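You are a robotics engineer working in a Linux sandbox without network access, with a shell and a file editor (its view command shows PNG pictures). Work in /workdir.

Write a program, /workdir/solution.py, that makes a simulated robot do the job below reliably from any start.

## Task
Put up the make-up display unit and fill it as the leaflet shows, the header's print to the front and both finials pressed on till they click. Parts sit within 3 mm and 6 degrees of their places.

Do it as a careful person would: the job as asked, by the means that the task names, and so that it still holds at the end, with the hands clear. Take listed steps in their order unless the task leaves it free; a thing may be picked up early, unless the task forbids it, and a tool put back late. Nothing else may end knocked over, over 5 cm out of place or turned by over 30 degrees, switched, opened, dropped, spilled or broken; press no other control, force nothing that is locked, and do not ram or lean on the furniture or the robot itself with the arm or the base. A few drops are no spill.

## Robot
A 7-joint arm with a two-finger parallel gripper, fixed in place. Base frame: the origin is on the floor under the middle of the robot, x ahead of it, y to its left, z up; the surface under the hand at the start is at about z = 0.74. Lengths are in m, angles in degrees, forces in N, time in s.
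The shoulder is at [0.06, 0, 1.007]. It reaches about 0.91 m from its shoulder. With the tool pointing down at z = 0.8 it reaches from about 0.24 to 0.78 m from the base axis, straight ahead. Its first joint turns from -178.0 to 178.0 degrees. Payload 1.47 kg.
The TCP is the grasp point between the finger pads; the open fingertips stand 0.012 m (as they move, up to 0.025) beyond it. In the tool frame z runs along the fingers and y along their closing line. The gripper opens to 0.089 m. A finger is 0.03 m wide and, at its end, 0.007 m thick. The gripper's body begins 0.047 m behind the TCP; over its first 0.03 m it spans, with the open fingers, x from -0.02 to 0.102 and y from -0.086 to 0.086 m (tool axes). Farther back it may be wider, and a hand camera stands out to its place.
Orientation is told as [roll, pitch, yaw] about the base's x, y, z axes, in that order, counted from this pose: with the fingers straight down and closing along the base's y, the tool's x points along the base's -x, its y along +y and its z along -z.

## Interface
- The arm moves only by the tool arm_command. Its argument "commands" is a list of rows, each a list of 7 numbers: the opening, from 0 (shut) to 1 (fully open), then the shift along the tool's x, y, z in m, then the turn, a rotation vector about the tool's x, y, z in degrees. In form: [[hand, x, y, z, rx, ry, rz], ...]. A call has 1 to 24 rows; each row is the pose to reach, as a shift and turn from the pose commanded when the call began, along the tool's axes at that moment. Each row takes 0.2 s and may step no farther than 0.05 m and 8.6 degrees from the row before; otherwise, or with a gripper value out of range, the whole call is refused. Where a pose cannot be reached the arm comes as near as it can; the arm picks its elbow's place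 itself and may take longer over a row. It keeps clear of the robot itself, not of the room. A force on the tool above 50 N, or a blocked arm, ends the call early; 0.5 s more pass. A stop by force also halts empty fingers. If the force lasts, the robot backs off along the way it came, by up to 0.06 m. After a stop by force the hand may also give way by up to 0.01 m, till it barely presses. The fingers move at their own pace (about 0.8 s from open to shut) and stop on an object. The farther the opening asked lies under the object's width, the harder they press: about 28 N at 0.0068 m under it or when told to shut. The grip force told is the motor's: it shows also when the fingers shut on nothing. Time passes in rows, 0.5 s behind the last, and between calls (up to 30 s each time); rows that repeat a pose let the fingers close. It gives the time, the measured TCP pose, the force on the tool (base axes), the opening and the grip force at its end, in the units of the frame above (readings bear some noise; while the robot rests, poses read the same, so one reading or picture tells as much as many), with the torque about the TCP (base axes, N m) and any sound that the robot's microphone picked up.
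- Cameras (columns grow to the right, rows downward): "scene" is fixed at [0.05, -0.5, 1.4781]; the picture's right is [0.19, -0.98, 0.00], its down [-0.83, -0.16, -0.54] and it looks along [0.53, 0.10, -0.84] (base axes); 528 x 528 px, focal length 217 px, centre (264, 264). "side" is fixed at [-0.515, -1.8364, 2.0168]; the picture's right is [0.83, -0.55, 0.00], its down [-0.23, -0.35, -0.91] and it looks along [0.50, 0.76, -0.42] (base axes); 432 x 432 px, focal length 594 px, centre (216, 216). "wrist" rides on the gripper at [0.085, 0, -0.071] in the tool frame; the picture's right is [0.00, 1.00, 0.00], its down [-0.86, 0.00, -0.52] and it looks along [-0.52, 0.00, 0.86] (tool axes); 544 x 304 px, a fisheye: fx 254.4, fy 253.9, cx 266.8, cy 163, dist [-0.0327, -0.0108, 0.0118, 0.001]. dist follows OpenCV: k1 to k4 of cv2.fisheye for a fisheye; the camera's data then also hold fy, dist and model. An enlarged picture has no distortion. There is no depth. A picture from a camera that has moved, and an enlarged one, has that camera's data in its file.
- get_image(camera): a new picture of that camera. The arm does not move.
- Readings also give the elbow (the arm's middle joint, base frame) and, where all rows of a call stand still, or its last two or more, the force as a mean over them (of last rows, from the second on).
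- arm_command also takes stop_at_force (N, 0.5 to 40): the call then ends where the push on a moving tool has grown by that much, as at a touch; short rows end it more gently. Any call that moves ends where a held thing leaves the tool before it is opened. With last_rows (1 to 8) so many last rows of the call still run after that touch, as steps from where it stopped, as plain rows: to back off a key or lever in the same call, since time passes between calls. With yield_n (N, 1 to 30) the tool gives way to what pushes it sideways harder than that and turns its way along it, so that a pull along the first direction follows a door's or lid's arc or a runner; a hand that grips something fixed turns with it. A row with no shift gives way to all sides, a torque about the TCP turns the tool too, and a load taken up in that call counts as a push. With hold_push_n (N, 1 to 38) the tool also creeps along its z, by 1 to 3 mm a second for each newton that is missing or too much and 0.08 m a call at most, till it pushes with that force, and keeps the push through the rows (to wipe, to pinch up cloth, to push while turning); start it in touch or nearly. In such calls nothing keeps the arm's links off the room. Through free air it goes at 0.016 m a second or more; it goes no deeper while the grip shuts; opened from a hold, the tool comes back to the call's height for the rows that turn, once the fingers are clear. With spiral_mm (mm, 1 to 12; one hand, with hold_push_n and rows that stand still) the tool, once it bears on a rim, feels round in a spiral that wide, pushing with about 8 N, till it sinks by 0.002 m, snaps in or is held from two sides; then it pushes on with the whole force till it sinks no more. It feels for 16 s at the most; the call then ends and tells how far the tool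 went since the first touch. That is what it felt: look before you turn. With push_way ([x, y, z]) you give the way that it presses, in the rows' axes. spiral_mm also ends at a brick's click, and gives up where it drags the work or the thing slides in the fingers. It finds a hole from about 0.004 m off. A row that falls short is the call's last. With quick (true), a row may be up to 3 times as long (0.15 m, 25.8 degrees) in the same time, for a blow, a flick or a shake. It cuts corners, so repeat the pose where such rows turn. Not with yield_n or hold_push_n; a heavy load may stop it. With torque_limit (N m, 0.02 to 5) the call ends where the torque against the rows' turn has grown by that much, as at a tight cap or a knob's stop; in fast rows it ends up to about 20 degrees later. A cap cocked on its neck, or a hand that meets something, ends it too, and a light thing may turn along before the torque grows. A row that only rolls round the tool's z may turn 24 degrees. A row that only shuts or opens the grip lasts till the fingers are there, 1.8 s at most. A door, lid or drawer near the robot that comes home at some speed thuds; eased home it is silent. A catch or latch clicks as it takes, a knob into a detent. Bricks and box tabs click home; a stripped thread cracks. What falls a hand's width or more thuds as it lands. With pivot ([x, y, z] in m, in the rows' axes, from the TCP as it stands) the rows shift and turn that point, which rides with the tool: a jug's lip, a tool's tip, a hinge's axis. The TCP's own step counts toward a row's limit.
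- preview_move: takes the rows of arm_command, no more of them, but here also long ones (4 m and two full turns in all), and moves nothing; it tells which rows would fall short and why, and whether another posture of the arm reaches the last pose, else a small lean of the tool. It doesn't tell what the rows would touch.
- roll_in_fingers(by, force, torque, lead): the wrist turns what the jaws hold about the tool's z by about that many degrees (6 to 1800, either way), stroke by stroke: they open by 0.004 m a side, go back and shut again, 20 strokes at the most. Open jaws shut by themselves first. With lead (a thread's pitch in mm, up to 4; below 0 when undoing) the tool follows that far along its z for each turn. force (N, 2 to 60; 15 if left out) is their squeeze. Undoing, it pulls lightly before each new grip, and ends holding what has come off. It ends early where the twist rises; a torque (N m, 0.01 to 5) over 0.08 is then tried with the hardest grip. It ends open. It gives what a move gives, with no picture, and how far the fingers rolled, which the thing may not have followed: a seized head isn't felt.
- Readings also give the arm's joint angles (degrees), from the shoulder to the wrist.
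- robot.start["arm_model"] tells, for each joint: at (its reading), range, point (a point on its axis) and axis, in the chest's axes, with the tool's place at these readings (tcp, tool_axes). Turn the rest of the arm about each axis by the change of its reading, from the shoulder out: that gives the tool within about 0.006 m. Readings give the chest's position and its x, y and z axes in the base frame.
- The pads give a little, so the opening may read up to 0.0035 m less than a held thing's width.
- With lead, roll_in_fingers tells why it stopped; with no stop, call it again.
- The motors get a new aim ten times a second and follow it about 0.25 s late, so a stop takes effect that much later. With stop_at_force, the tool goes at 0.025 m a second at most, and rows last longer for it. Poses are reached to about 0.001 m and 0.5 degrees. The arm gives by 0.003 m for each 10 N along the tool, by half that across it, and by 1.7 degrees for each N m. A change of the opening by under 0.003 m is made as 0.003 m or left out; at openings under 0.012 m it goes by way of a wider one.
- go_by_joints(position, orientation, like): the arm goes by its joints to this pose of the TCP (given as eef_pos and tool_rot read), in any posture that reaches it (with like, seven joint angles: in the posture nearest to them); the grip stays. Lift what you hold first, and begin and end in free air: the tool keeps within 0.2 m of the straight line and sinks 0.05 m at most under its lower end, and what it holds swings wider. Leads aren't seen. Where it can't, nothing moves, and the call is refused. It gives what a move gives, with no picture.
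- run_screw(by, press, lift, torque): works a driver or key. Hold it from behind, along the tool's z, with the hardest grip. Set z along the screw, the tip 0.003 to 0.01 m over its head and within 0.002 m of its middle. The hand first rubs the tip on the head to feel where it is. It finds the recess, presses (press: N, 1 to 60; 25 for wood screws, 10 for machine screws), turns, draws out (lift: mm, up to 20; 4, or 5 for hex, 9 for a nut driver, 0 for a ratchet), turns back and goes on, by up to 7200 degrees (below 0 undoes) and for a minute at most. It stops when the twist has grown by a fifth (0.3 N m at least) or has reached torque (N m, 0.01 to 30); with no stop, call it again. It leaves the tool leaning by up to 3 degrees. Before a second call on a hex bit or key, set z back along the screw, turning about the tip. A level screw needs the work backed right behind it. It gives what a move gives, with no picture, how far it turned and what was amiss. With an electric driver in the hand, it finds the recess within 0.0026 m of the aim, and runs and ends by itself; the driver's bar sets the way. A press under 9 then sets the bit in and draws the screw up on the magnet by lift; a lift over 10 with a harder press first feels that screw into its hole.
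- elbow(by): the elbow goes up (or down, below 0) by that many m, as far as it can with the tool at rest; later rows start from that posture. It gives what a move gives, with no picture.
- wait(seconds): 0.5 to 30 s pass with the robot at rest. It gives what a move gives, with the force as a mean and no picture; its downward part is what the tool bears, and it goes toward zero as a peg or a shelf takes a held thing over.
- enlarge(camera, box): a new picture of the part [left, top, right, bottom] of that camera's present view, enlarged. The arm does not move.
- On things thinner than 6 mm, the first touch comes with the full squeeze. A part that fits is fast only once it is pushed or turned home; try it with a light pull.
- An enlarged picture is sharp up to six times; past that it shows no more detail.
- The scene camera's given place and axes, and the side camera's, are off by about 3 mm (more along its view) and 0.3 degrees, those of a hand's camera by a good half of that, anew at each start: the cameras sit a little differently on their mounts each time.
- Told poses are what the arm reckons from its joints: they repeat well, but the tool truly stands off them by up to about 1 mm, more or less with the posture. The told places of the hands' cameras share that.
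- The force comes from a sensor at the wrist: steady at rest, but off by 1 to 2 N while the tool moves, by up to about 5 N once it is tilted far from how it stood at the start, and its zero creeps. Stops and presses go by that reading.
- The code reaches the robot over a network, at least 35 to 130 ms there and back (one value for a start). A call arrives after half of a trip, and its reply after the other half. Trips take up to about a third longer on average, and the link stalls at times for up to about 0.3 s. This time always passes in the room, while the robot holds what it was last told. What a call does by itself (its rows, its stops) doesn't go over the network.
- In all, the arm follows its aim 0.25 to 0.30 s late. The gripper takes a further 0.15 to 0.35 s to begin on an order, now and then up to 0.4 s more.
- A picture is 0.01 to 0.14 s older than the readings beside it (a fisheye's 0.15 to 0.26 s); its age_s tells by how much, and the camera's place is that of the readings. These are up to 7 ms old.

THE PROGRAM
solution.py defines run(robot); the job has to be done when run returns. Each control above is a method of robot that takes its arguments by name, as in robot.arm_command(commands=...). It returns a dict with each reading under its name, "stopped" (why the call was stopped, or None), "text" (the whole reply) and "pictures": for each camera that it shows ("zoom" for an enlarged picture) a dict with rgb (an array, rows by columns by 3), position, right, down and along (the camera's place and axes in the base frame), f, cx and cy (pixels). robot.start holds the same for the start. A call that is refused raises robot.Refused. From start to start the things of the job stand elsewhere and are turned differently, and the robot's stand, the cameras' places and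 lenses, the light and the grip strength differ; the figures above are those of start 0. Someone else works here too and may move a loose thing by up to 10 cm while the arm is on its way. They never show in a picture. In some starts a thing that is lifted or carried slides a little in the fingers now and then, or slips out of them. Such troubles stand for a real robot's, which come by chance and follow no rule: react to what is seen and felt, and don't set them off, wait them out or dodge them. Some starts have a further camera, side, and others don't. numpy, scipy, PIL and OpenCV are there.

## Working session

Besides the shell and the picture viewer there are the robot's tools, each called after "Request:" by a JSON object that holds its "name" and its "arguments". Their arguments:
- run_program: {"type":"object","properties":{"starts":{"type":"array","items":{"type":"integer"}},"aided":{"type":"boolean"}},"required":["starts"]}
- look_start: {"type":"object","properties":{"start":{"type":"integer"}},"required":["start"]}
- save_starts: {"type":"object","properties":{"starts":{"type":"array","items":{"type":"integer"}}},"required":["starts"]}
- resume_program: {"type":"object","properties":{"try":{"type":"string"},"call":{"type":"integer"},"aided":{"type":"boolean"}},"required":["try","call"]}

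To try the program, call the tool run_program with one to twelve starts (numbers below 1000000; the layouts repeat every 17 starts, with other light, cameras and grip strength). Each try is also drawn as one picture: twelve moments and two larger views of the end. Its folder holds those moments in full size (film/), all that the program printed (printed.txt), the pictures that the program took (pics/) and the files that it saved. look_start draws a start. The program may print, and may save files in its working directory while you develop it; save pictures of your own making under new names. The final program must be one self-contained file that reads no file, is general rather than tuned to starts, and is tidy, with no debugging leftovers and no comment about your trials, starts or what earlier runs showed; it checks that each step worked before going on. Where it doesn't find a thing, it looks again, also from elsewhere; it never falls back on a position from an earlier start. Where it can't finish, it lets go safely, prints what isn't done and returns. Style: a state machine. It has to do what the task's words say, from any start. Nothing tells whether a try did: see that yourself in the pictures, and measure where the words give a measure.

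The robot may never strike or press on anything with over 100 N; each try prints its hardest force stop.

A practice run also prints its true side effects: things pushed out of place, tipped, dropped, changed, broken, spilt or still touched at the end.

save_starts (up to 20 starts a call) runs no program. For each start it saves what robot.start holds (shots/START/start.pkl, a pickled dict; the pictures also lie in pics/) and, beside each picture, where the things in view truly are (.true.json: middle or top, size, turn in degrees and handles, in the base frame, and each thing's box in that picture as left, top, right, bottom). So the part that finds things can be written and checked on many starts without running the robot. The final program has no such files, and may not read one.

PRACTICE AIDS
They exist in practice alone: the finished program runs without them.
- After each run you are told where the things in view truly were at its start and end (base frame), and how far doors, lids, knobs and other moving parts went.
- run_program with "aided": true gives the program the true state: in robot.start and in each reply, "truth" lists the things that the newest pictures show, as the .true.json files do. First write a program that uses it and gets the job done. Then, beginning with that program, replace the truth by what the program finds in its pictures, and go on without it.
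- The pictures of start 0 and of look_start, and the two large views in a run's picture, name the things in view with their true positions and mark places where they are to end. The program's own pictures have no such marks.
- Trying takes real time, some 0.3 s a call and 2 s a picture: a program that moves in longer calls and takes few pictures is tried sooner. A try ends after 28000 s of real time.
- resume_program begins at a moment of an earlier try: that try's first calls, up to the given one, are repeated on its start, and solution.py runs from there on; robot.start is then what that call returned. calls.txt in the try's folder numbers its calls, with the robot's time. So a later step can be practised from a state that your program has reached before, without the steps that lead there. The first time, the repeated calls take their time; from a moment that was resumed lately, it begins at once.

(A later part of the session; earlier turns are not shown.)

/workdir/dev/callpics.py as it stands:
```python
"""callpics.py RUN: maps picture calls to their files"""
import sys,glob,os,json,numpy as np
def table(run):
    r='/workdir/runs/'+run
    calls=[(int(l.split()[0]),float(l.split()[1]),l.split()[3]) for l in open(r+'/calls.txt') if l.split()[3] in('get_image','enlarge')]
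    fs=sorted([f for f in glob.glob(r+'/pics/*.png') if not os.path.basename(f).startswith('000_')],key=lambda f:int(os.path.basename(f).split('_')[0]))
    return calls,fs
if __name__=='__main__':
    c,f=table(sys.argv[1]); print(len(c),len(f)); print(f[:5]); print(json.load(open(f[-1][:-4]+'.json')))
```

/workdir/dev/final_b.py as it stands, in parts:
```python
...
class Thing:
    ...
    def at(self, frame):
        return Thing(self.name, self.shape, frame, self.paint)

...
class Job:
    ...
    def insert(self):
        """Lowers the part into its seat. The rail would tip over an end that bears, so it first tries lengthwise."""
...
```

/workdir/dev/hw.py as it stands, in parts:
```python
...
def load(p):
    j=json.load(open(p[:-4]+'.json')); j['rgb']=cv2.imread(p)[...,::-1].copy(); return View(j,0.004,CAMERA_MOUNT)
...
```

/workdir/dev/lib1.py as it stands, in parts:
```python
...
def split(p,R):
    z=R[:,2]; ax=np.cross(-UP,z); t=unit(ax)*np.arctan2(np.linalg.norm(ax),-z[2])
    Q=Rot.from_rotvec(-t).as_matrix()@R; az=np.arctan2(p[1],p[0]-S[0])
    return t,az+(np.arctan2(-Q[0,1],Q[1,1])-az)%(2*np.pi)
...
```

View /workdir/v/a.png

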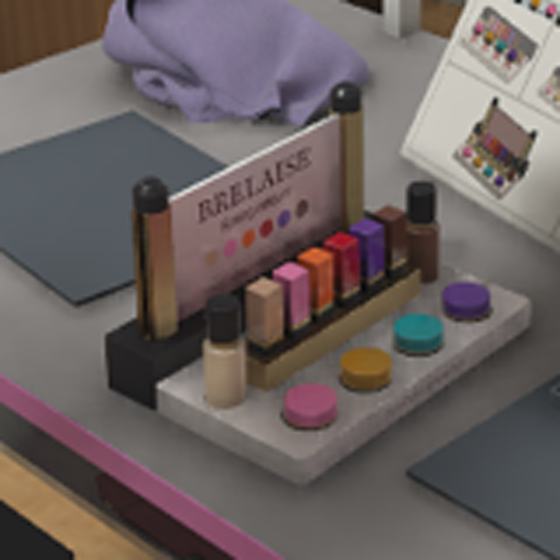

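```bash
cd /workdir && cat > /tmp/t.py <<'EOF'
import sys,json,cv2,numpy as np
sys.path.insert(0,'/workdir/dev')
from callpics import table
run='045_start1033'
c,f=table(run); at={}
for (n,t,k),p in zip(c,f):
    j=json.load(open(p[:-4]+'.json')); R=np.array([j['right'],j['down'],j['along']]).T
    T=R@np.array([[0,1,0],[-0.86,0,-0.52],[-0.52,0,0.86]]); at[n]=((np.array(j['position'])-T@[0.085,0,-0.071])*1000).round().astype(int),round(np.degrees(np.arccos(np.clip(-T[2,2]/1.01,-1,1))))
last=0; line=''
for l in open(f'runs/{run}/calls.txt'):
    n,t,_,k=l.split()[:4]; n=int(n); t=float(t)
    if int(sys.argv[1])<=n<=int(sys.argv[2]):
        if k=='enlarge':
            if at[n][0][2]<1035: print(line,f'| #{n}',*at[n])
            elif 'arm' in line: print(line,'| survey')
            line=''
        elif k!='get_image': line+=f'{n}:{k[:3]}{t-last:.1f} '
    last=t
EOF
python3 /tmp/t.py 180 400
```

```text
180:elb1.2 181:arm4.0  | #183 [401 390 869] 6
184:arm0.9 185:arm2.6 186:arm1.2 187:arm1.3 188:arm0.9 189:arm4.9  | #191 [479 -56 939] 6
192:arm1.6 193:arm4.4  | #194 [477 -56 858] 6
195:arm0.8 196:arm1.4  | #197 [478 -57 857] 6
198:arm4.2 199:arm1.2 200:arm1.8  | #201 [478 -56 874] 6
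202:arm2.8 203:elb0.9 204:arm3.5  | #206 [631 162 871] 16
207:arm1.4  | #208 [631 162 813] 15
209:arm1.6 210:arm1.9 211:arm2.0 212:arm1.4 213:arm1.0 214:arm4.8  | #216 [473 320 819] 75
217:arm0.8 218:arm2.0 219:arm2.3 220:arm1.2 221:arm2.4  | #222 [473 319 860] 75
223:arm1.6 224:elb1.3 225:arm4.0  | #227 [481 300 869] 6
228:arm0.9 229:arm2.6 230:arm1.3 231:arm1.4 232:arm0.9 233:arm3.4  | #235 [ 478 -141  889] 6
236:arm0.9 237:arm2.4  | #238 [ 476 -141  855] 6
239:arm4.5 240:arm1.3 241:arm1.8  | #242 [ 477 -141  874] 6
243:arm6.7  | #245 [312 164 873] 16
246:arm1.4  | #247 [310 164 814] 17
248:arm0.8 249:arm1.8 250:arm1.2 251:arm1.4 252:arm0.8 253:arm2.6  | #255 [432 235 815] 16
256:arm0.8 257:arm1.8 258:arm0.8 259:arm0.8 260:arm2.6  | #261 [311 163 814] 16
262:arm1.5 263:arm4.0 264:arm1.4 265:arm1.2 266:arm2.5  | survey
296:arm13.9  | #298 [310 163 871] 16
299:arm1.4  | #300 [310 163 815] 16
301:arm1.0 302:arm1.8 303:arm1.3 304:arm1.4 305:arm0.9 306:arm2.6  | #308 [431 234 815] 16
309:arm0.8 310:arm1.8 311:arm2.4 312:arm1.1 313:arm1.6  | #314 [432 235 808] 16
315:arm3.4 316:arm5.1 317:arm1.3  | #319 [440 222 873] 30
320:arm1.4  | #321 [441 222 824] 31
322:arm1.0 323:arm1.8 324:arm1.2 325:arm1.4 326:arm0.8 327:elb0.9 328:arm5.1 329:arm1.5  | #331 [507 331 814] 60
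332:arm0.8 333:arm2.0 334:arm2.4 335:arm1.3 336:arm2.6  | #337 [507 331 861] 60
338:arm1.5 339:arm3.8  | #341 [516 309 869] 6
342:arm0.8 343:arm2.4 344:arm1.4 345:arm1.5 346:arm0.9 347:arm4.0  | #349 [ 477 -112  937] 6
350:arm1.5 351:arm4.2  | #352 [ 478 -112  858] 6
353:arm4.4 354:arm1.2 355:arm1.8  | #356 [ 479 -111  874] 6
357:arm4.4  | #359 [ 553 -327  892] 6
360:arm1.1 361:arm2.2 362:arm1.2 363:arm1.4 364:arm1.0 365:arm4.7  | #367 [478  38 957] 6
368:arm1.7 369:arm5.2  | #370 [477  38 856] 6
371:arm3.0 372:arm1.2 373:arm1.8  | #374 [479  38 880] 6
375:arm5.6  | #377 [ 351 -315  871] 6
378:arm0.8 379:arm2.2 380:arm1.2 381:arm1.4 382:arm0.8 383:arm2.4  | #385 [ 477 -180  956] 6
386:arm1.9 387:arm5.0  | #388 [ 477 -179  858] 6
389:arm3.1 390:arm1.2 391:arm1.7  | #392 [ 477 -179  879] 6
393:arm1.9 394:arm3.4  | #396 [ 368 -404  871] 24
```

```bash
cd /workdir && cmp solution.py dev/final_b.py && echo same; ls; ls dev src; cat dev/noop.py; wc -l solution.py; ls -d */ | head; find . -maxdepth 2 -name "045*"
```

```text
same
__pycache__
build.sh
crop.py
dev
lg.sh
pics
runs
shots
solution.py
src
start0
sv
tr.sh
truth_all.txt
v
dev:
_resume.py
beta.py
cal4.py
cal5.py
calib.py
calib2.py
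calib3.py
callpics.py
cand.py
cmp.py
collect2.py
collect_closeups.py
collect_run.py
common.py
crops.py
det.py
det2.py
ed.py
ends.py
ends2.py
evi.py
fin.py
final_a.py
final_b.py
fincases.py
grid.py
heldtest.py
hplan.py
hw.pk
hw.py
hw2.py
inject.py
lib0.py
lib1.py
mkresume.py
mos.py
mount0.pkl
noop.py
oldsv.py
ortho.py
pics.py
plan.py
q3.py
rec.py
recal.py
show.py
simdrop.py
simplan.py
slips.py
src_a
stack.py
stats.py
sview.py
sweep.py
trace.py
why.py
why2.py
worms.py
zoomtest.py

src:
10_geometry.py
20_shapes.py
25_parts.py
30_view.py
40_find.py
45_scene.py
50_reach.py
55_plan.py
60_arm.py
70_job.py
def run(robot):
    print([l for l in robot.start["text"].split("\n") if not l.startswith(("chest","joint","elbow"))])
2548 solution.py
__pycache__/
dev/
pics/
runs/
shots/
src/
start0/
sv/
v/
./runs/045_start1034
./runs/045_start1036
./runs/045_start1032
./runs/045_start1035
./runs/045_start1033
```

```bash
cd /workdir && cat runs/045_start1033/printed.txt; sed -n 235,290p runs/045_start1033/calls.txt; wc -l runs/045_start1033/calls.txt
```

```text
carry: the arm didn't get where it should (stopped in row 8: the held thing left the tool; the commanded pose is now the measured one)
set_down: the purple lipstick didn't meet the ground where it should
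carry: the arm didn't get where it should (stopped in row 4: the held thing left the tool; the commanded pose is now the measured one)
The display unit is up and filled.
235 341.5 s enlarge
236 342.4 s arm_command
237 344.8 s arm_command
238 344.8 s enlarge
239 349.3 s arm_command
240 350.6 s arm_command
241 352.4 s arm_command
242 352.5 s enlarge
243 359.2 s arm_command
244 359.3 s get_image
245 359.4 s enlarge
246 360.8 s arm_command
247 360.9 s enlarge
248 361.7 s arm_command
249 363.5 s arm_command
250 364.7 s arm_command
251 366.1 s arm_command
252 366.9 s arm_command
253 369.5 s arm_command
254 369.6 s get_image
255 369.7 s enlarge
256 370.5 s arm_command
257 372.3 s arm_command
258 373.1 s arm_command
259 373.9 s arm_command
260 376.5 s arm_command
261 376.6 s enlarge
262 378.1 s arm_command
263 382.1 s arm_command
264 383.5 s arm_command
265 384.7 s arm_command
266 387.2 s arm_command
267 387.2 s get_image
268 387.3 s enlarge
269 389.8 s go_by_joints
270 389.8 s get_image
271 389.9 s enlarge
272 392.4 s go_by_joints
273 392.4 s get_image
274 392.5 s enlarge
275 393.9 s go_by_joints
276 394.0 s get_image
277 394.1 s enlarge
278 395.4 s go_by_joints
279 395.5 s get_image
280 395.6 s enlarge
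281 397.6 s go_by_joints
282 397.7 s get_image
283 397.7 s enlarge
284 400.5 s go_by_joints
285 400.5 s get_image
286 400.6 s enlarge
287 403.0 s go_by_joints
288 403.0 s get_image
289 403.1 s enlarge
290 405.4 s go_by_joints
720 runs/045_start1033/calls.txt
```

```bash
cd /workdir && cat src/60_arm.py
```

```text
# ------------------------------------------------------------- moving the arm

ROW_STEP, ROW_TURN, MOST_ROWS = 0.046, 8.0, 24
CLEAR_HEIGHT = 1.1
PRESS_STEP = 3 * MM
ELBOW_DRIFT, WOUND_UP = 20, 70  # of the third joint: from where the elbow is raised, and where that won't do


class Trouble(Exception):
    """Something isn't as it should be; the text says what."""


class Arm:
    def __init__(self, robot):
        self.robot, self.reply, self.mount = robot, robot.start, CAMERA_MOUNT
        self.opening = FULL_OPENING
        self.grip = None  # the tool's pose in the axes of the thing that it holds
        self.clicks = 0  # heard so far
        self._lens = None

    @property
    def tool(self):
        axes = Rotation.from_euler("xyz", self.reply["tool_rot"], degrees=True).as_matrix()
        return pose(self.reply["eef_pos"], axes) @ FINGERS_DOWN

    @property
    def width(self):
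        return self.reply["gripper_width"]

    @property
    def drift(self):
        """Straight moves let the elbow wander, till the joints reach their ends."""
        return abs(self.reply["joint angles"][2])

    def rows(self, poses, **options):
        """One call through these poses; tells whether it got to the last one unhindered."""
        steps = inverse(self.tool) @ np.asarray(poses)
        rows = np.c_[np.full(len(steps), self.opening / FULL_OPENING), place_of(steps), turn_of(steps)]
        self.reply = self.robot.arm_command(commands=rows.tolist(), **options)
        self.clicks += any(sound in str(self.reply.get("heard")) for sound in ("snap", "click"))
        distance, angle = apart(self.tool, poses[-1])
        return not self.reply["stopped"] and distance < 0.006 and angle < 2.5

    def follow(self, path, step=ROW_STEP, rest=0, **options):
        """Goes along a path of poses that lie close together."""
        while True:
            picked, last = [], self.tool
            while len(picked) < MOST_ROWS - rest and len(path):
                distance, angle = apart(last, path[:60])
                count = max(1, np.logical_and.accumulate((distance <= step) & (angle <= ROW_TURN)).sum())
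                last, path = path[count - 1], path[count:]
                picked.append(last)
            if not self.rows(picked + [last] * rest * (not len(path)), **options):
                return False
            if not len(path):
                return True

    def within_reach(self, poses):
        return drawn_in(poses, np.zeros(3) if self.grip is None else place_of(inverse(self.grip)))

    def _path(self, stops, step):
        stops = [self.tool, *stops]
        return self.within_reach(np.concatenate([line(a, b, step, 2) for a, b in zip(stops, stops[1:])]))

    def go(self, *stops, rest=0, step=ROW_STEP):
        """Goes straight from stop to stop in free air."""
        there = self.follow(self._path(stops, step / 4), step, rest)
        if not (there or self.reply["stopped"]) and apart(self.tool, stops[-1])[0] < 0.02:
            there = self.follow(self._path(stops[-1:], step / 4), step, rest)
        if not there:
            raise Trouble(f"the arm didn't get where it should ({self.reply['stopped'] or 'it fell short'})")

    def come_down_to(self, goal, **options):
        """Goes level till it is over the goal, and then straight down."""
        self.go(shifted(goal, (self.tool[2, 3] - goal[2, 3]) * Z), goal, **options)

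    def feel(self, stops, force, step, rest=0):
        """Creeps from stop to stop till it is there or touches; tells whether it touched."""
        self.follow(self._path(stops, 0.99 * step), step, rest, stop_at_force=force)
        return bool(self.reply["stopped"])

    def worm_down(self, force):
        """Pushes down, feeling round for the hole if it bears on a rim."""
        tool = self.tool
        self.rows([tool] * 4, hold_push_n=force, spiral_mm=3, push_way=(-tool[2, :3]).tolist())

    def wipe(self, way, force):
        """Goes sideways while it keeps pushing down."""
        tool = self.tool
        self.rows(shifted(tool, np.outer(np.linspace(0, 1, MOST_ROWS), way * [1, 1, 0])), hold_push_n=force,
                  push_way=(-tool[2, :3]).tolist())

    def press(self, most):
        """Pushes down harder step by step till it clicks, and lets up again; tells whether it clicked.

        The arm gives under the load, also sideways, so each step aims at the first place anew.
        """
        start, clicks, zero = self.tool, self.clicks, self.reply["wrist_force"][2]
        wound = np.eye(4)  # how far the commanded pose has got ahead of the tool
        for _ in range(MOST_ROWS):
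            goal = shifted(start, (self.tool[2, 3] - start[2, 3] - PRESS_STEP) * Z)
            wound = wound @ inverse(self.tool) @ goal
            self.rows([goal] * 2)
            if (self.clicks > clicks or self.reply["stopped"] or self.reply["wrist_force"][2] - zero > most
                    or start[2, 3] - self.tool[2, 3] > 0.016):
                break
        if not self.reply["stopped"]:
            self.rows(line(self.tool, self.tool @ inverse(wound), 0.01, 2))
        return self.clicks > clicks

    def open_to(self, opening):
        self.opening = opening
        self.rows([self.tool])

    def withdraw(self):
        """Goes up and then in toward the shoulder, each as far as the arm can."""
        self.follow(line(self.tool, shifted(self.tool, max(CLEAR_HEIGHT - self.tool[2, 3], 0) * Z), 0.01, 2))
        inner = 0.45 * heading(bearing(place_of(self.tool))) + CLEAR_HEIGHT * Z
        self.follow(line(self.tool, shifted(self.tool, inner - place_of(self.tool)), 0.01, 2))

    def jump(self, goal):
        """Goes by the joints into the posture that the plans count on, if it may. Needs free air."""
        angles = Rotation.from_matrix((goal @ FINGERS_DOWN)[:3, :3]).as_euler("xyz", degrees=True)
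        try:
            self.reply = self.robot.go_by_joints(position=place_of(goal).tolist(), orientation=angles.tolist(),
                                                 like=posture(goal).angles.tolist())
        except self.robot.Refused:
            return False
        return not self.reply["stopped"]

    def keep_elbow_up(self):
        if self.drift > ELBOW_DRIFT:
            self.reply = self.robot.elbow(by=0.2)

    def wide_view(self):
        self._lens = self.robot.get_image(camera="wrist")["pictures"]["wrist"]
        return View(self._lens, self.width, self.mount)

    def close_view(self, points=None, margin=15):
        """An enlarged picture that takes in the points, or else the whole middle of the view."""
        wide = View(self._lens, self.width, self.mount)
        wide.camera = self.tool @ self.mount
        size = np.array(wide.rgb.shape[1::-1])
        half, centre = size.min() // 2 - 2, wide.centre
        if points is not None:
            pixels = np.clip(wide.project(points), 0, size)
            half = min(half, max(48, np.ptp(pixels, axis=0).max() / 2 + margin))
            centre = (pixels.min(0) + pixels.max(0)) / 2
        centre = np.clip(centre, half, size - half)
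        box = [int(v) for v in (*(centre.round() - int(half)), *(centre.round() + int(half)))]
        return View(self.robot.enlarge(camera="wrist", box=box)["pictures"]["zoom"], self.width, self.mount)
```

```bash
cd /workdir && sed -n 1,420p src/70_job.py
```

```text
# -------------------------------------------------------------------- the job

# Where the camera stands for the survey and what it looks at.
SURVEY = [((0.47, -0.42), (0.51, -0.42)), ((0.42, -0.20), (0.45, -0.20)), ((0.55, -0.05), (0.55, -0.05)),
          ((0.47, 0.00), (0.30, 0.00)), ((0.43, 0.17), (0.45, 0.17)), ((0.47, 0.42), (0.51, 0.40)),
          ((0.66, 0.44), (0.66, 0.36)), ((0.78, 0.14), (0.66, 0.17)), ((0.78, -0.14), (0.62, -0.14)),
          ((0.71, -0.38), (0.61, -0.37))]
SURVEY_HEIGHT, OVER_ALL = 1.15, 1.035
CALIBRATION = [(1.02, -110), (0.93, -110), (0.93, -40), (0.93, 40), (0.93, 110), (1.02, 110)]  # height, twist
SHUT = 0.3 * MM  # what the opening reads at the most with nothing between the fingers
HOVER = 0.005  # of a part's foot over the mouth of its seat
LIGHT_TOUCH, DRAG_FORCE, TOUCH, PRESS_FORCE = 3.0, 4.0, 6.0, 42.0
HOME = 3.5 * MM  # how far over its seat's floor a part may seem to stop
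HOPS = (0, 1, -1, 0.5, -0.5, 2, -2, 0, 1.5, -1.5)  # where a corner of the header tries for its groove (mm)
RAIL_HOPS = (0, 1, -1, 2, -2, 0)  # and the rail for its slot
BESIDE_GROOVE = 5.8 * MM  # from the middle of a post's groove to the middle of its wall
MOST_SETBACKS, MOST_LOOKS, MOST_ALARMS, MOST_TROUBLES = 9, 3, 2, 25


class State(Enum):
    START = auto()
    SURVEY = auto()
    CHOOSE = auto()
    APPROACH = auto()
    DRAG = auto()
    GRASP = auto()
    CARRY = auto()
    GAUGE = auto()
    ALIGN = auto()
    THREAD = auto()
    INSERT = auto()
    SET_DOWN = auto()
    RELEASE = auto()
    PRESS = auto()
    RECOVER = auto()
    PUT_BACK = auto()
    FINISH = auto()
    DONE = auto()


class Job:
    """Each state has the method of its name, which does its work and gives the next state."""

    def __init__(self, robot):
        self.arm, self.scene = Arm(robot), Scene()
        self.move = None  # what is being done
        self.surveyed = False  # nothing was touched since the last survey
        self.lost = set()  # the things that were looked for from all sides in vain
        self.clicked = set()  # the seats whose finials are fast
        self.setbacks, self.alarms = Counter(), Counter()  # by the things' names
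        self.troubles = 0
        self.faults = (Trouble, robot.Refused, ValueError, LookupError)  # the last two from a senseless picture

    def run(self):
        state = State.START
        while state is not State.DONE:
            try:
                state = getattr(self, state.name.lower())()
            except self.faults as trouble:
                print(f"{state.name.lower()}: {trouble}")
                self.troubles += 1
                if self.move:
                    self.setbacks[self.move.thing.name] += 1
                state = State.DONE if state is State.FINISH else State.RECOVER

    # ---- states

    def start(self):
        tool = self.arm.tool
        self.arm.rows(shifted(tool, np.outer(np.arange(1, 9) / 8, Z) * max(CLEAR_HEIGHT - tool[2, 3], 0)))
        return State.SURVEY

    def survey(self):
        scene, views = self.scene, []
        for attempt in range(MOST_LOOKS):
            views = views[-2 * len(SURVEY):] + self.look_around(attempt)
            if "base" not in scene.things:
                self.calibrate(views)
            scene.recognise(views)
            missing = {thing.name for thing in scene.missing()}
            if missing <= self.lost:
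                break
        self.lost, self.surveyed = missing, True
        return State.CHOOSE if "base" in scene.things else State.FINISH

    def choose(self):
        scene = self.scene
        for seat in self.unclicked():
            self.move = plan_pressing(scene, seat)
            if self.move and self.setbacks[self.move.thing.name] < MOST_SETBACKS:
                self.surveyed = False
                return State.PRESS
        self.move = None
        empty = [seat for seat in SEATS if not scene.occupant(seat)]
        if any(seat.kind == "header" for seat in empty):  # the finials would shut its grooves
            empty = [seat for seat in empty if seat.kind != "finial"]
        placed = [scene.occupant(seat) for seat in SEATS]
        loose = [t for t in scene.besides()
                 if t.kind in PURCHASES and t not in placed and self.setbacks[t.name] < MOST_SETBACKS]
        for step in sorted({seat.step for seat in empty}):
            pairs = [(thing, seat) for seat in empty if seat.step == step and scene.carriers(seat)
                     for thing in loose if (thing.kind, thing.paint) == (seat.kind, seat.paint)]
            self.move = self.plan(pairs, loose)
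            if self.move:
                self.surveyed = False
                return State.APPROACH
            if pairs and not self.surveyed:
                return State.SURVEY
        return State.FINISH if self.surveyed else State.SURVEY

    def approach(self):
        arm, move = self.arm, self.move
        if arm.drift > WOUND_UP:
            self.fly_anew(self.survey_poses(0)[2])
        self.travel(approach(move.pick, LOOK_HEIGHT), opening_for(move.hold))
        self.watch(0.4)
        for _ in range(MOST_LOOKS):
            old = self.scene.things[move.thing.name]
            thing = self.locate(old, arm.close_view(old.corners, 25), loose=True)
            if abs(thing.tilt - old.tilt) > 4 or apart(old.pose, thing.pose)[1] > 15:
                self.setbacks[thing.name] += 1
                return State.CHOOSE
            self.move = move = move._replace(thing=thing, pick=thing.pose @ inverse(old.pose) @ move.pick)
            height = arm.tool[2, 3] - move.pick[2, 3]
            if height < 2 * LOOK_HEIGHT and apart(arm.tool, approach(move.pick, height))[0] < 4 * MM:
                break
            self.check_room(move.pick)
            arm.come_down_to(approach(move.pick, LOOK_HEIGHT), step=0.03, rest=2)
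        return State.GRASP if move.hold.width else State.DRAG

    def drag(self):
        """Draws a thing that can't be taken where it lies into the open."""
        arm, (thing, _, pick, place, *_) = self.arm, self.move
        self.setbacks[thing.name] += 1
        arm.open_to(0)
        arm.go(approach(pick, arm.tool[2, 3] - pick[2, 3]), approach(pick, 2 * HOME), step=0.02)
        if not arm.feel([approach(pick, -3 * HOME)], LIGHT_TOUCH, 0.0015):
            raise Trouble(f"the fingertips didn't meet the {thing.name}")
        arm.wipe(place_of(place) - place_of(pick), DRAG_FORCE)
        arm.go(shifted(arm.tool, (pick[2, 3] + 0.02 - arm.tool[2, 3]) * Z), step=0.012)
        return State.SURVEY

    def grasp(self):
        arm, (thing, hold, pick, *_) = self.arm, self.move
        top = thing.corners[:, 2].max() - pick[2, 3] + fingertip(arm.opening)
        above = approach(pick, min(top + 0.012, arm.tool[2, 3] - pick[2, 3]))
        arm.go(approach(pick, arm.tool[2, 3] - pick[2, 3]), above, step=0.02)
        if arm.feel([above, pick], TOUCH, 0.005):
            raise Trouble(f"the hand met something on its way down to the {thing.name}")
        off = inverse(pick) @ arm.tool
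        arm.open_to(0)
        if not self.has(hold):
            arm.open_to(opening_for(hold))
            raise Trouble(f"the fingers didn't close on the {thing.name}")
        arm.grip = hold.grip @ pose(place_of(off) * [1, 0, 1]) @ turn(turn_of(off) * Y)
        del self.scene.things[thing.name]
        return State.CARRY

    def carry(self):
        arm, seat = self.arm, self.move.seat
        arm.go(shifted(arm.tool, 0.025 * Z), step=0.008)
        self.check_hold()
        self.travel(shifted(self.goal(), ((seat.depth if seat else 0) + HOVER) * Z))
        self.watch(0.2)
        if not seat:
            return State.SET_DOWN
        return State.GAUGE if seat.kind == "header" else State.ALIGN

    def gauge(self):
        """Rests the header on the posts to feel how far it has slid in the fingers: the camera sees it edge on."""
        arm, across = self.arm, self.seat_pose()[:3, 1]
        self.look_at_seat()
        aside = np.copysign(BESIDE_GROOVE, across @ (SHOULDER - place_of(arm.tool))) * across
        resting = shifted(self.goal(), self.move.seat.depth * Z + aside)
        arm.go(shifted(resting, (arm.tool[2, 3] - resting[2, 3]) * Z), step=0.012)
        if not arm.feel([shifted(resting, -2 * HOME * Z)], LIGHT_TOUCH, 0.0015):
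            raise Trouble("the header didn't meet the posts")
        self.note_slide(resting)
        arm.go(shifted(arm.tool, 2 * HOVER * Z), step=0.004, rest=2)
        return State.ALIGN

    def align(self):
        arm, seat = self.arm, self.move.seat
        for look in range(2 * MOST_LOOKS):
            if not self.look_at_seat() and look == 1:
                arm.go(shifted(arm.tool, LOOK_HEIGHT * Z), step=0.012, rest=2)
                self.look_at_seat()
            hover = shifted(self.goal(), (seat.depth + HOVER) * Z)
            distance, angle = apart(self.held.pose, arm.within_reach(hover) @ inverse(arm.grip))
            if distance < 1.5 * MM and angle < 0.7:
                return State.THREAD if seat.kind == "header" else State.INSERT
            self.check_room(self.goal())
            arm.go(shifted(hover, max(arm.tool[2, 3] - hover[2, 3], HOVER) * Z), step=0.012)
            if arm.feel([hover], TOUCH, 0.005, rest=2):
                arm.go(shifted(arm.tool, 0.02 * Z), step=0.012, rest=2)
        raise Trouble(f"the {self.move.thing.name} didn't come to rest over its seat")

    def thread(self):
        """Leads the header's corners into the grooves one after the other.

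        The posts rock in their sockets and would follow a corner that rubs on
        them, so a corner that doesn't go in is lifted before it tries again.
        """
        arm, half = self.arm, self.move.thing.shape.halves[0, 0]
        mouth = shifted(self.seat_pose(), self.move.seat.depth * Z)
        side = np.sign(mouth[:3, 0] @ (SHOULDER - posture(arm.tool).wrist))

        def tool_at(outward, first, second):
            """From how far the first corner is pushed outward, and each corner's (across, up), in mm."""
            corner, other = np.array([side * half, 0, 0]), np.array([-side * half, 0, 0])
            shift, reach = np.array([side * outward, *first]) * MM, np.array([side * outward, *second]) * MM
            tilt = swing(other - corner, other + reach - corner - shift)
            return mouth @ shifted(turned_about(np.eye(4), corner, tilt), shift) @ arm.grip

        def lower(high, low):
            for hop in HOPS:
                arm.go(high(hop), step=0.004)
                if not arm.feel([low(hop)], LIGHT_TOUCH, 0.0012):
                    return hop
                arm.go(high(hop), step=0.004)
            raise Trouble("the header doesn't find the grooves")

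        found = lower(lambda hop: tool_at(-2.5, (hop, 4), (0, 17)), lambda hop: tool_at(-2.5, (hop, -8), (0, 5)))
        lower(lambda hop: tool_at(1.5, (found, -8), (hop, 5)), lambda hop: tool_at(1.5, (found, -8), (hop, -8)))
        return State.INSERT

    def insert(self):
        """Lowers the part into its seat. The rail would tip over an end that bears, so it first tries lengthwise."""
        arm, seat, goal = self.arm, self.move.seat, self.goal()
        height, clicks = arm.tool[2, 3] - goal[2, 3], arm.clicks
        for count, hop in enumerate(RAIL_HOPS if seat.kind == "rail" else (0,)):
            aim = shifted(goal, hop * MM * self.seat_pose()[:3, 0])
            if count:
                arm.go(shifted(aim, height * Z), step=0.004)
            arm.feel([shifted(aim, (height - MM) * Z), shifted(aim, -HOME * Z)], TOUCH, 0.002)
            if arm.tool[2, 3] - goal[2, 3] < HOME:
                break
        else:
            arm.worm_down(12)
        if seat.kind == "header" and arm.tool[2, 3] - goal[2, 3] < seat.depth / 3:  # only its floor stops it so deep
            self.note_slide(goal)
            return State.RELEASE
        if arm.clicks > clicks:
            self.clicked.add(seat.name)
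        if arm.tool[2, 3] - goal[2, 3] < HOME:
            return State.RELEASE
        self.setbacks[self.move.thing.name] += 1
        arm.go(shifted(arm.tool, (goal[2, 3] + seat.depth + 2 * HOVER - arm.tool[2, 3]) * Z), step=0.008, rest=2)
        if self.setbacks[self.move.thing.name] % 3 == 0:
            raise Trouble(f"the {self.move.thing.name} doesn't go into its seat")
        return State.ALIGN

    def set_down(self):
        arm = self.arm
        self.look_at_held(arm.close_view(self.held.corners))
        goal = self.goal()
        self.check_room(goal)
        arm.go(shifted(goal, (arm.tool[2, 3] - goal[2, 3]) * Z), step=0.02)
        touched = (arm.feel([shifted(goal, 8 * MM * Z)], TOUCH, 0.005)
                   or arm.feel([shifted(goal, -4 * MM * Z)], LIGHT_TOUCH, 0.0015))
        if not touched or arm.tool[2, 3] - goal[2, 3] > 4 * MM:
            raise Trouble(f"the {self.move.thing.name} didn't meet the ground where it should")
        return State.RELEASE

    def release(self):
        arm, move = self.arm, self.move
        self.check_hold()
        self.scene.put(self.held)
        arm.grip = None
        arm.open_to(opening_for(move.hold))
        thing = self.scene.things[move.thing.name]
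        rise = thing.corners[:, 2].max() - arm.tool[2, 3] + fingertip(arm.opening) + 0.015
        arm.go(shifted(arm.tool, max(rise, 0.03) * Z), step=0.012, rest=2)
        self.locate(thing, arm.close_view(thing.corners, 25), [self.seat_pose()] if move.seat else [], loose=True)
        if not (move.seat and self.scene.occupant(move.seat)):
            self.setbacks[thing.name] += 1
        return State.CHOOSE

    def press(self):
        """Presses a finial on with the tips of the shut fingers."""
        arm, (thing, hold, _, tool, seat, _) = self.arm, self.move
        self.travel(shifted(tool, 0.02 * Z), 0.035)
        for post in self.scene.carriers(seat):
            self.locate(post, arm.close_view(post.corners))
        tool = self.seat_pose() @ hold.grip
        arm.open_to(0)
        arm.go(shifted(tool, 0.02 * Z), shifted(tool, 2 * HOME * Z), step=0.008)
        if arm.press(PRESS_FORCE):
            self.clicked.add(seat.name)
        else:
            self.setbacks[thing.name] += 2
        arm.go(shifted(tool, 0.03 * Z), step=0.008)
        return State.CHOOSE

    def recover(self):
        if self.arm.grip is not None:
            self.arm.open_to(0)
            if self.arm.width > SHUT:
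                return State.PUT_BACK
        self.arm.grip = self.move = None
        return State.SURVEY if self.troubles < MOST_TROUBLES else State.FINISH

    def put_back(self):
        """Returns the held thing to where it was taken; if that fails, it is lowered where it is."""
        arm, move = self.arm, self.move
        try:
            self.travel(shifted(move.pick, 0.03 * Z))
            self.look_at_held(arm.close_view(self.held.corners))
            back = move.pick @ inverse(move.hold.grip) @ arm.grip
            arm.come_down_to(shifted(back, 0.03 * Z), step=0.02)
        except self.faults as trouble:
            print(f"put_back: {trouble}")
        if arm.width > SHUT:
            arm.feel([shifted(arm.tool, (TABLE_Z - self.held.corners[:, 2].min() - HOME) * Z)], LIGHT_TOUCH, 0.002)
            self.scene.put(self.held)
        arm.grip = None
        arm.open_to(max(arm.width, move.hold.width) + SLACK_OPENING)
        return State.RECOVER

    def finish(self):
        undone = [seat.name for seat in SEATS if "base" not in self.scene.things or not self.scene.occupant(seat)]
        undone += [f"{seat.name} (no click)" for seat in self.unclicked()] if "base" in self.scene.things else []
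        print("Not in place: " + ", ".join(undone) if undone else "The display unit is up and filled.")
        self.fly(self.survey_poses(0)[2])
        return State.DONE

    # ---- planning

    def plan(self, pairs, loose):
        """The next move for these things and seats: one that gets a thing on, else one that makes room for that."""
        for makeshift in (False, True):
            for scene in self.scene.doubted(dict(pairs)):
                if move := self.plan_onward(scene, pairs, makeshift):
                    return move
            hindrances = [other for pair in pairs for other in self.hindrances(scene, pair, loose, makeshift)]
            moves = (plan_aside(s, other, makeshift) for other in hindrances for s in self.scene.doubted([other]))
            if move := next(filter(None, moves), None):
                return move
        stuck = (thing for thing in [*dict(pairs), *hindrances] if not plan_aside(scene, thing, True))
        return next(filter(None, (plan_dragging(self.scene, thing) for thing in stuck if thing.kind != "header")), None)

    def plan_onward(self, scene, pairs, makeshift):
        """The best move into a seat, else a step on the way to one."""
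        moves = []
        for thing, seat in pairs:
            moves += filter(None, [plan_seating(scene, thing, seat)])
            if moves and moves[-1].mark > ROOMY:
                break
        things = {thing: seat for thing, seat in pairs if thing.kind != "header"}
        if all(move.mark < FAIR - 2 * self.setbacks[move.thing.name] for move in moves):
            standing = filter(None, (plan_standing(scene, thing, makeshift) for thing in things))
            moves += [move for move in standing
                      if move.thing.tilt > 10 or plan_seating(scene, after(move), things[move.thing])]
        if not moves:
            moves += filter(None, (plan_laying(scene, thing, makeshift, seat)
                                   for thing, seat in things.items() if thing.tilt > 10))
        return max(moves, key=lambda move: move.mark + 3 * (move.seat is not None), default=None)

    def hindrances(self, scene, pair, loose, makeshift):
        """The loose things that keep a thing from getting on toward its seat."""
        thing, seat = pair
        ends = np.array([thing.middle, place_of(scene.seat_pose(seat))])
        gaps = {other: np.linalg.norm(ends - other.middle, axis=1).min() - other.shape.radius - thing.shape.radius
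                for other in loose if other is not thing and other.kind != "header"}
        near = sorted((other for other in gaps if gaps[other] < 0.07), key=gaps.get)
        if not (near and self.plan_onward(scene.without(*near), [pair], makeshift)):
            return []
        return [other for other in near if self.plan_onward(scene.without(other), [pair], makeshift)] or near

    def unclicked(self):
        return [seat for seat in SEATS
                if seat.kind == "finial" and self.scene.occupant(seat) and seat.name not in self.clicked]

    def seat_pose(self):
        move = self.move
        frame = self.scene.seat_pose(move.seat)
        if frame is None:
            raise Trouble(f"what carries the {move.seat.name} isn't in place")
        return turned_like(move.thing.shape, frame, after(move).pose)

    def goal(self):
        """The tool's pose when the held thing is where it is going. A slight tilt is left as it is."""
        move = self.move
        frame = self.seat_pose() if move.seat else after(move).pose
        tilt = swing(frame[:3, 2], self.held.pose[:3, 2])
        if np.linalg.norm(tilt) < 0.6 and apart(frame, self.held.pose)[0] < 0.12:
            frame = pose(place_of(frame), (turn(tilt) @ frame)[:3, :3])
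        return frame @ self.arm.grip

    def check_room(self, tool):
        relief = Relief(self.scene.with_heap_lower(HEAP_DOUBTS[-1]), self.move.thing.name)
        if relief.lack(tool[None], hand_around(self.move.hold), [(0, 0)]).max() > 0:
            raise Trouble(f"there is no room for the hand at the {self.move.thing.name}")

    # ---- moving

    @property
    def held(self):
        return self.move.thing.at(self.arm.tool @ inverse(self.arm.grip))

    def has(self, hold):
        return max(hold.width - 4.5 * MM, SHUT) < self.arm.width < hold.width + 3 * MM

    def check_hold(self):
        if not self.has(self.move.hold):
            raise Trouble(f"the {self.move.thing.name} slipped out of the fingers")

    def note_slide(self, tool):
        """The upright thing in the fingers bears where it should with the tool at that pose."""
        self.check_hold()
        slid = self.arm.tool[2, 3] - tool[2, 3]
        if abs(slid) > 2 * MM:
            self.arm.grip = shifted(self.arm.grip, slid * Z)

    def travel(self, goal, opening=None):
        """Takes the hand, and what it holds, over everything to a pose straight above the goal."""
        arm = self.arm
        points = hand_points(round(arm.width, 3), round(arm.width if opening is None else opening, 3))
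```

```bash
cd /workdir && sed -n 420,600p src/70_job.py; cp dev/noop.py solution.py
```

```text
        points = hand_points(round(arm.width, 3), round(arm.width if opening is None else opening, 3))
        if arm.grip is not None:
            points = np.vstack([points, apply(inverse(arm.grip), surface(self.move.thing.shape))])
        path = Relief(self.scene).route(arm.tool, goal, points[::2], laden=arm.grip is not None)
        if path is None:
            raise Trouble("the arm has no free way there")
        if apart(arm.tool, path[0])[0] > 0.005:
            arm.go(path[0], step=0.03)
        arm.keep_elbow_up()
        arm.opening = arm.opening if opening is None else opening
        arm.go(*path[1:], rest=2)

    def fly(self, goal):
        """Takes the empty hand to a pose high over the table."""
        arm = self.arm
        if arm.tool[2, 3] > OVER_ALL and arm.width > 0.08 and arm.jump(goal):
            return
        try:
            self.travel(goal, FULL_OPENING)
        except Trouble:
            if not self.fly_anew(goal):
                raise

    def fly_anew(self, goal):
        """The same from any posture, which is put right on the way; tells whether it could."""
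        self.arm.withdraw()
        self.arm.open_to(FULL_OPENING)
        return self.arm.tool[2, 3] > OVER_ALL and self.arm.jump(goal)

    # ---- looking

    @staticmethod
    def survey_poses(attempt):
        """Later attempts look from a little to the side."""
        aside = 0.05 * (0, 1, -1)[attempt]
        poses = [looking([x - abs(aside) * (x > 0.6), y + aside, SURVEY_HEIGHT], [*target, TABLE_Z + 0.02],
                         0.3 * bearing(np.array([x, y]))) for (x, y), target in SURVEY]
        return [p for p in poses if reachable(p)]

    def look_around(self, attempt):
        poses, views = self.survey_poses(attempt), []
        first = int(apart(self.arm.tool, np.array(poses))[0].argmin())
        for tool in poses[first:] + poses[:first]:
            self.fly(tool)
            views += [self.arm.wide_view(), self.arm.close_view()]
        return views

    def calibrate(self, views):
        """Finds the base and, from pictures of it, the camera's true place on the hand."""
        arm, base = self.arm, self.scene.find_base(views)
        if base:
            close = []
            for height, twist in CALIBRATION:
                place = np.r_[base.middle[:2], height]
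                self.travel(shifted(leaning(np.zeros(3), bearing(place - SHOULDER) + 180 + twist), place))
                close.append(arm.close_view(base.corners))
            base, arm.mount = calibrate(base, close, arm.mount)
            self.scene.put(base)
            for view in views:
                view.mount_at(arm.mount)

    def watch(self, radius):
        """Checks that the things in sight around the hand still are where they were."""
        view = self.arm.wide_view()
        colours = [Colours(view, self.scene.grey)]
        for thing in self.scene.besides():
            if (thing.kind in ("leaflet", "header") or self.alarms[thing.name] >= MOST_ALARMS
                    or np.linalg.norm(thing.middle - place_of(view.tool)) > radius):
                continue
            others = self.hiding(thing)
            share, seen = paint_seen(thing, colours, others)
            if seen > 0.15 and share < 0.12:
                result = fit(thing, [view], others, 0.002, (1, 1, 1, 1, 1, 1))
                if result.amount > 15 and result.share < GOOD_FIT:
                    self.alarms[thing.name] += 1
                    raise Trouble(f"the {thing.name} isn't where it was")

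    def hiding(self, thing):
        """All that may stand between the camera and a thing."""
        held = [] if self.arm.grip is None else [self.held]
        return [other for other in self.scene.besides() + held if other.name != thing.name]

    def locate(self, thing, view, alternatives=(), loose=False):
        """Brings a thing's pose up to date from a close picture, unless that shows too little of it."""
        others = self.hiding(thing)

        def fits(frames):
            starts = [(levelled(f), SETTLED) if thing.at(f).tilt < 1.5 else (f, (3, 3, 1, 2, 2, 3)) for f in frames]
            return [fit(thing.at(frame), [view], others, reach, slack)
                    for (frame, slack), reach in product(starts, (0.002, 0.005))]

        results = fits([thing.pose, *alternatives])
        if results[0].amount < IN_SIGHT:
            return thing
        result = first_or_better(results)
        if loose and (result.weakest < CLEAR_FIT or thing.kind == "rail"):
            result = first_or_better([result] + fits(slid_poses(thing)))
        if loose and thing.kind != "header" and not convincing(result, CLEAR_FIT):
            result = reconsider(result, [Colours(view, self.scene.grey)], others, self.scene)
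            result = result._replace(thing=self.scene.settled(result.thing, [view]))
        if not convincing(result, SURE_FIT if loose else GOOD_FIT):
            raise Trouble(f"the {thing.name} isn't where it was")
        thing = result.thing
        self.scene.put(by_its_pin(thing, [view], others) if thing.kind == "post" and thing.tilt > 10 else thing)
        return self.scene.things[thing.name]

    def look_at_held(self, view):
        """Brings the grip up to date; tells whether the picture allowed that."""
        self.check_hold()
        thing = self.move.thing.at(view.tool @ inverse(self.arm.grip))
        result = fit_held(thing, view, self.hiding(thing))
        if result:
            self.arm.grip = inverse(result.thing.pose) @ view.tool
        return result is not None

    def look_at_seat(self):
        """Sees the held part and what carries its seat in the same picture.

        The header hides the posts.
        """
        seat, held = self.move.seat, self.held
        mouth = held.at(shifted(self.goal() @ inverse(self.arm.grip), seat.depth * Z))
        view = self.arm.close_view(np.vstack([held.corners, mouth.corners]), 20)
        seen = self.look_at_held(view)
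        for carrier in self.scene.carriers(seat) if seat.kind != "header" else ():
            self.locate(carrier, view)
        return seen


def run(robot):
    Job(robot).run()
```

Request:
{"name": "resume_program", "arguments": {"try": "045_start1033", "call": 266}}

```text
start 1033: the program ran to its end; ended at 387 s after 0 calls; force stops 1, the hardest at 50 N; side effects: none; picture: runs/047_start1033/film.png
truly, at the start (base frame, m): tester unit base middle [0.482, -0.07, 0.763], turned -90.0 degrees; lipstick rail middle [0.529, 0.227, 0.764], turned 1.0 degrees; beige tester lipstick middle [0.58, 0.103, 0.785], turned -39.0 degrees; pink tester lipstick middle [0.376, 0.242, 0.785], turned 10.0 degrees; orange tester lipstick middle [0.422, 0.369, 0.777], turned 100.0 degrees; red tester lipstick middle [0.541, 0.108, 0.785], turned 147.0 degrees; purple tester lipstick middle [0.317, 0.164, 0.749], turned 4.0 degrees; brown tester lipstick middle [0.635, 0.162, 0.749], turned 10.0 degrees; pink shadow pot middle [0.379, -0.404, 0.758], turned 87.0 degrees; gold shadow pot middle [0.602, -0.507, 0.758], turned -153.0 degrees; teal shadow pot middle [0.436, -0.463, 0.76], turned -91.0 degrees; purple shadow pot middle [0.449, -0.379, 0.76], turned 163.0 degrees; light foundation bottle middle [0.554, -0.327, 0.792], turned 5.0 degrees; dark foundation bottle middle [0.353, -0.314, 0.784], turned -163.0 degrees; grooved post middle [0.528, -0.262, 0.818], turned -91.0 degrees; grooved post middle [0.526, -0.462, 0.818], turned -91.0 degrees
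truly, at the end (base frame, m): tester unit base middle [0.482, -0.07, 0.763], turned -90.0 degrees; lipstick rail middle [0.478, -0.071, 0.769], turned -90.0 degrees; beige tester lipstick middle [0.479, -0.001, 0.798], turned -1.0 degrees; pink tester lipstick middle [0.479, -0.029, 0.798], turned -90.0 degrees; orange tester lipstick middle [0.478, -0.057, 0.798], turned 179.0 degrees; red tester lipstick middle [0.479, -0.085, 0.798], turned 90.0 degrees; purple tester lipstick middle [0.317, 0.164, 0.749], turned -177.0 degrees; brown tester lipstick middle [0.479, -0.141, 0.798], turned 90.0 degrees; pink shadow pot middle [0.379, -0.404, 0.758], turned 87.0 degrees; gold shadow pot middle [0.602, -0.507, 0.758], turned -153.0 degrees; teal shadow pot middle [0.436, -0.463, 0.76], turned -91.0 degrees; purple shadow pot middle [0.449, -0.379, 0.76], turned 163.0 degrees; light foundation bottle middle [0.554, -0.327, 0.792], turned 5.0 degrees; dark foundation bottle middle [0.353, -0.314, 0.784], turned -163.0 degrees; grooved post middle [0.528, -0.262, 0.818], turned -91.0 degrees; grooved post middle [0.526, -0.462, 0.818], turned -91.0 degrees
['t: 387.2', 'eef_pos: [0.3988, 0.1673, 1.0437]', 'tool_rot: [0.5, 34.1, -173.4]', 'wrist_force: [0.5, -0.1, 1.0]', 'mean force: [0.51, -0.17, 1.01]', 'moment: [0.02, 0.16, 0.01]', 'gripper_width: 0.0887', 'gripper_force: 0.1', 'stops so far: 1, the hardest at 50 N']
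```

```bash
cd /workdir && cp dev/final_b.py solution.py
```

```text
(no output)
```

```bash
cd /workdir && cp dev/noop.py solution.py
```

```text
(no output)
```

Request:
{"name": "resume_program", "arguments": {"try": "045_start1033", "call": 255}}

```text
start 1033: the program ran to its end; ended at 370 s after 0 calls; force stops 0; side effects: tester lip4 is still touched; picture: runs/048_start1033/film.png
truly, at the start (base frame, m): tester unit base middle [0.482, -0.07, 0.763], turned -90.0 degrees; lipstick rail middle [0.529, 0.227, 0.764], turned 1.0 degrees; beige tester lipstick middle [0.58, 0.103, 0.785], turned -39.0 degrees; pink tester lipstick middle [0.376, 0.242, 0.785], turned 10.0 degrees; orange tester lipstick middle [0.422, 0.369, 0.777], turned 100.0 degrees; red tester lipstick middle [0.541, 0.108, 0.785], turned 147.0 degrees; purple tester lipstick middle [0.317, 0.164, 0.749], turned 4.0 degrees; brown tester lipstick middle [0.635, 0.162, 0.749], turned 10.0 degrees; pink shadow pot middle [0.379, -0.404, 0.758], turned 87.0 degrees; gold shadow pot middle [0.602, -0.507, 0.758], turned -153.0 degrees; teal shadow pot middle [0.436, -0.463, 0.76], turned -91.0 degrees; purple shadow pot middle [0.449, -0.379, 0.76], turned 163.0 degrees; light foundation bottle middle [0.554, -0.327, 0.792], turned 5.0 degrees; dark foundation bottle middle [0.353, -0.314, 0.784], turned -163.0 degrees; grooved post middle [0.528, -0.262, 0.818], turned -91.0 degrees; grooved post middle [0.526, -0.462, 0.818], turned -91.0 degrees
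truly, at the end (base frame, m): tester unit base middle [0.482, -0.07, 0.763], turned -90.0 degrees; lipstick rail middle [0.478, -0.071, 0.769], turned -90.0 degrees; beige tester lipstick middle [0.479, -0.001, 0.798], turned -1.0 degrees; pink tester lipstick middle [0.479, -0.029, 0.798], turned -90.0 degrees; orange tester lipstick middle [0.478, -0.057, 0.798], turned 179.0 degrees; red tester lipstick middle [0.479, -0.085, 0.798], turned 90.0 degrees; purple tester lipstick middle [0.436, 0.23, 0.795], turned -39.0 degrees; brown tester lipstick middle [0.479, -0.141, 0.798], turned 90.0 degrees; pink shadow pot middle [0.379, -0.404, 0.758], turned 87.0 degrees; gold shadow pot middle [0.602, -0.507, 0.758], turned -153.0 degrees; teal shadow pot middle [0.436, -0.463, 0.76], turned -91.0 degrees; purple shadow pot middle [0.449, -0.379, 0.76], turned 163.0 degrees; light foundation bottle middle [0.554, -0.327, 0.792], turned 5.0 degrees; dark foundation bottle middle [0.353, -0.314, 0.784], turned -163.0 degrees; grooved post middle [0.528, -0.262, 0.818], turned -91.0 degrees; grooved post middle [0.526, -0.462, 0.818], turned -91.0 degrees
['3.06 times; it has an f, cx and cy of its own']
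```

Request:
{"name": "resume_program", "arguments": {"try": "045_start1033", "call": 263}}

```text
start 1033: the program ran to its end; ended at 382 s after 0 calls; force stops 0; side effects: tester lip4 is still touched; picture: runs/049_start1033/film.png
truly, at the start (base frame, m): tester unit base middle [0.482, -0.07, 0.763], turned -90.0 degrees; lipstick rail middle [0.529, 0.227, 0.764], turned 1.0 degrees; beige tester lipstick middle [0.58, 0.103, 0.785], turned -39.0 degrees; pink tester lipstick middle [0.376, 0.242, 0.785], turned 10.0 degrees; orange tester lipstick middle [0.422, 0.369, 0.777], turned 100.0 degrees; red tester lipstick middle [0.541, 0.108, 0.785], turned 147.0 degrees; purple tester lipstick middle [0.317, 0.164, 0.749], turned 4.0 degrees; brown tester lipstick middle [0.635, 0.162, 0.749], turned 10.0 degrees; pink shadow pot middle [0.379, -0.404, 0.758], turned 87.0 degrees; gold shadow pot middle [0.602, -0.507, 0.758], turned -153.0 degrees; teal shadow pot middle [0.436, -0.463, 0.76], turned -91.0 degrees; purple shadow pot middle [0.449, -0.379, 0.76], turned 163.0 degrees; light foundation bottle middle [0.554, -0.327, 0.792], turned 5.0 degrees; dark foundation bottle middle [0.353, -0.314, 0.784], turned -163.0 degrees; grooved post middle [0.528, -0.262, 0.818], turned -91.0 degrees; grooved post middle [0.526, -0.462, 0.818], turned -91.0 degrees
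truly, at the end (base frame, m): tester unit base middle [0.482, -0.07, 0.763], turned -90.0 degrees; lipstick rail middle [0.478, -0.071, 0.769], turned -90.0 degrees; beige tester lipstick middle [0.479, -0.001, 0.798], turned -1.0 degrees; pink tester lipstick middle [0.479, -0.029, 0.798], turned -90.0 degrees; orange tester lipstick middle [0.478, -0.057, 0.798], turned 179.0 degrees; red tester lipstick middle [0.479, -0.085, 0.798], turned 90.0 degrees; purple tester lipstick middle [0.316, 0.164, 0.754], turned 175.0 degrees; brown tester lipstick middle [0.479, -0.141, 0.798], turned 90.0 degrees; pink shadow pot middle [0.379, -0.404, 0.758], turned 87.0 degrees; gold shadow pot middle [0.602, -0.507, 0.758], turned -153.0 degrees; teal shadow pot middle [0.436, -0.463, 0.76], turned -91.0 degrees; purple shadow pot middle [0.449, -0.379, 0.76], turned 163.0 degrees; light foundation bottle middle [0.554, -0.327, 0.792], turned 5.0 degrees; dark foundation bottle middle [0.353, -0.314, 0.784], turned -163.0 degrees; grooved post middle [0.528, -0.262, 0.818], turned -91.0 degrees; grooved post middle [0.526, -0.462, 0.818], turned -91.0 degrees
['t: 382.1', 'eef_pos: [0.31, 0.1645, 0.7742]', 'tool_rot: [0.1, -16.2, -177.2]', 'wrist_force: [0.1, -0.2, 0.2]', 'moment: [0.03, 0.01, 0.0]', 'gripper_width: 0.0188', 'gripper_force: 27.5']
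```

```bash
cd /workdir && cp dev/final_b.py solution.py
```

```text
(no output)
```

```bash
cd /workdir && cp dev/noop.py solution.py
```

```text
(no output)
```

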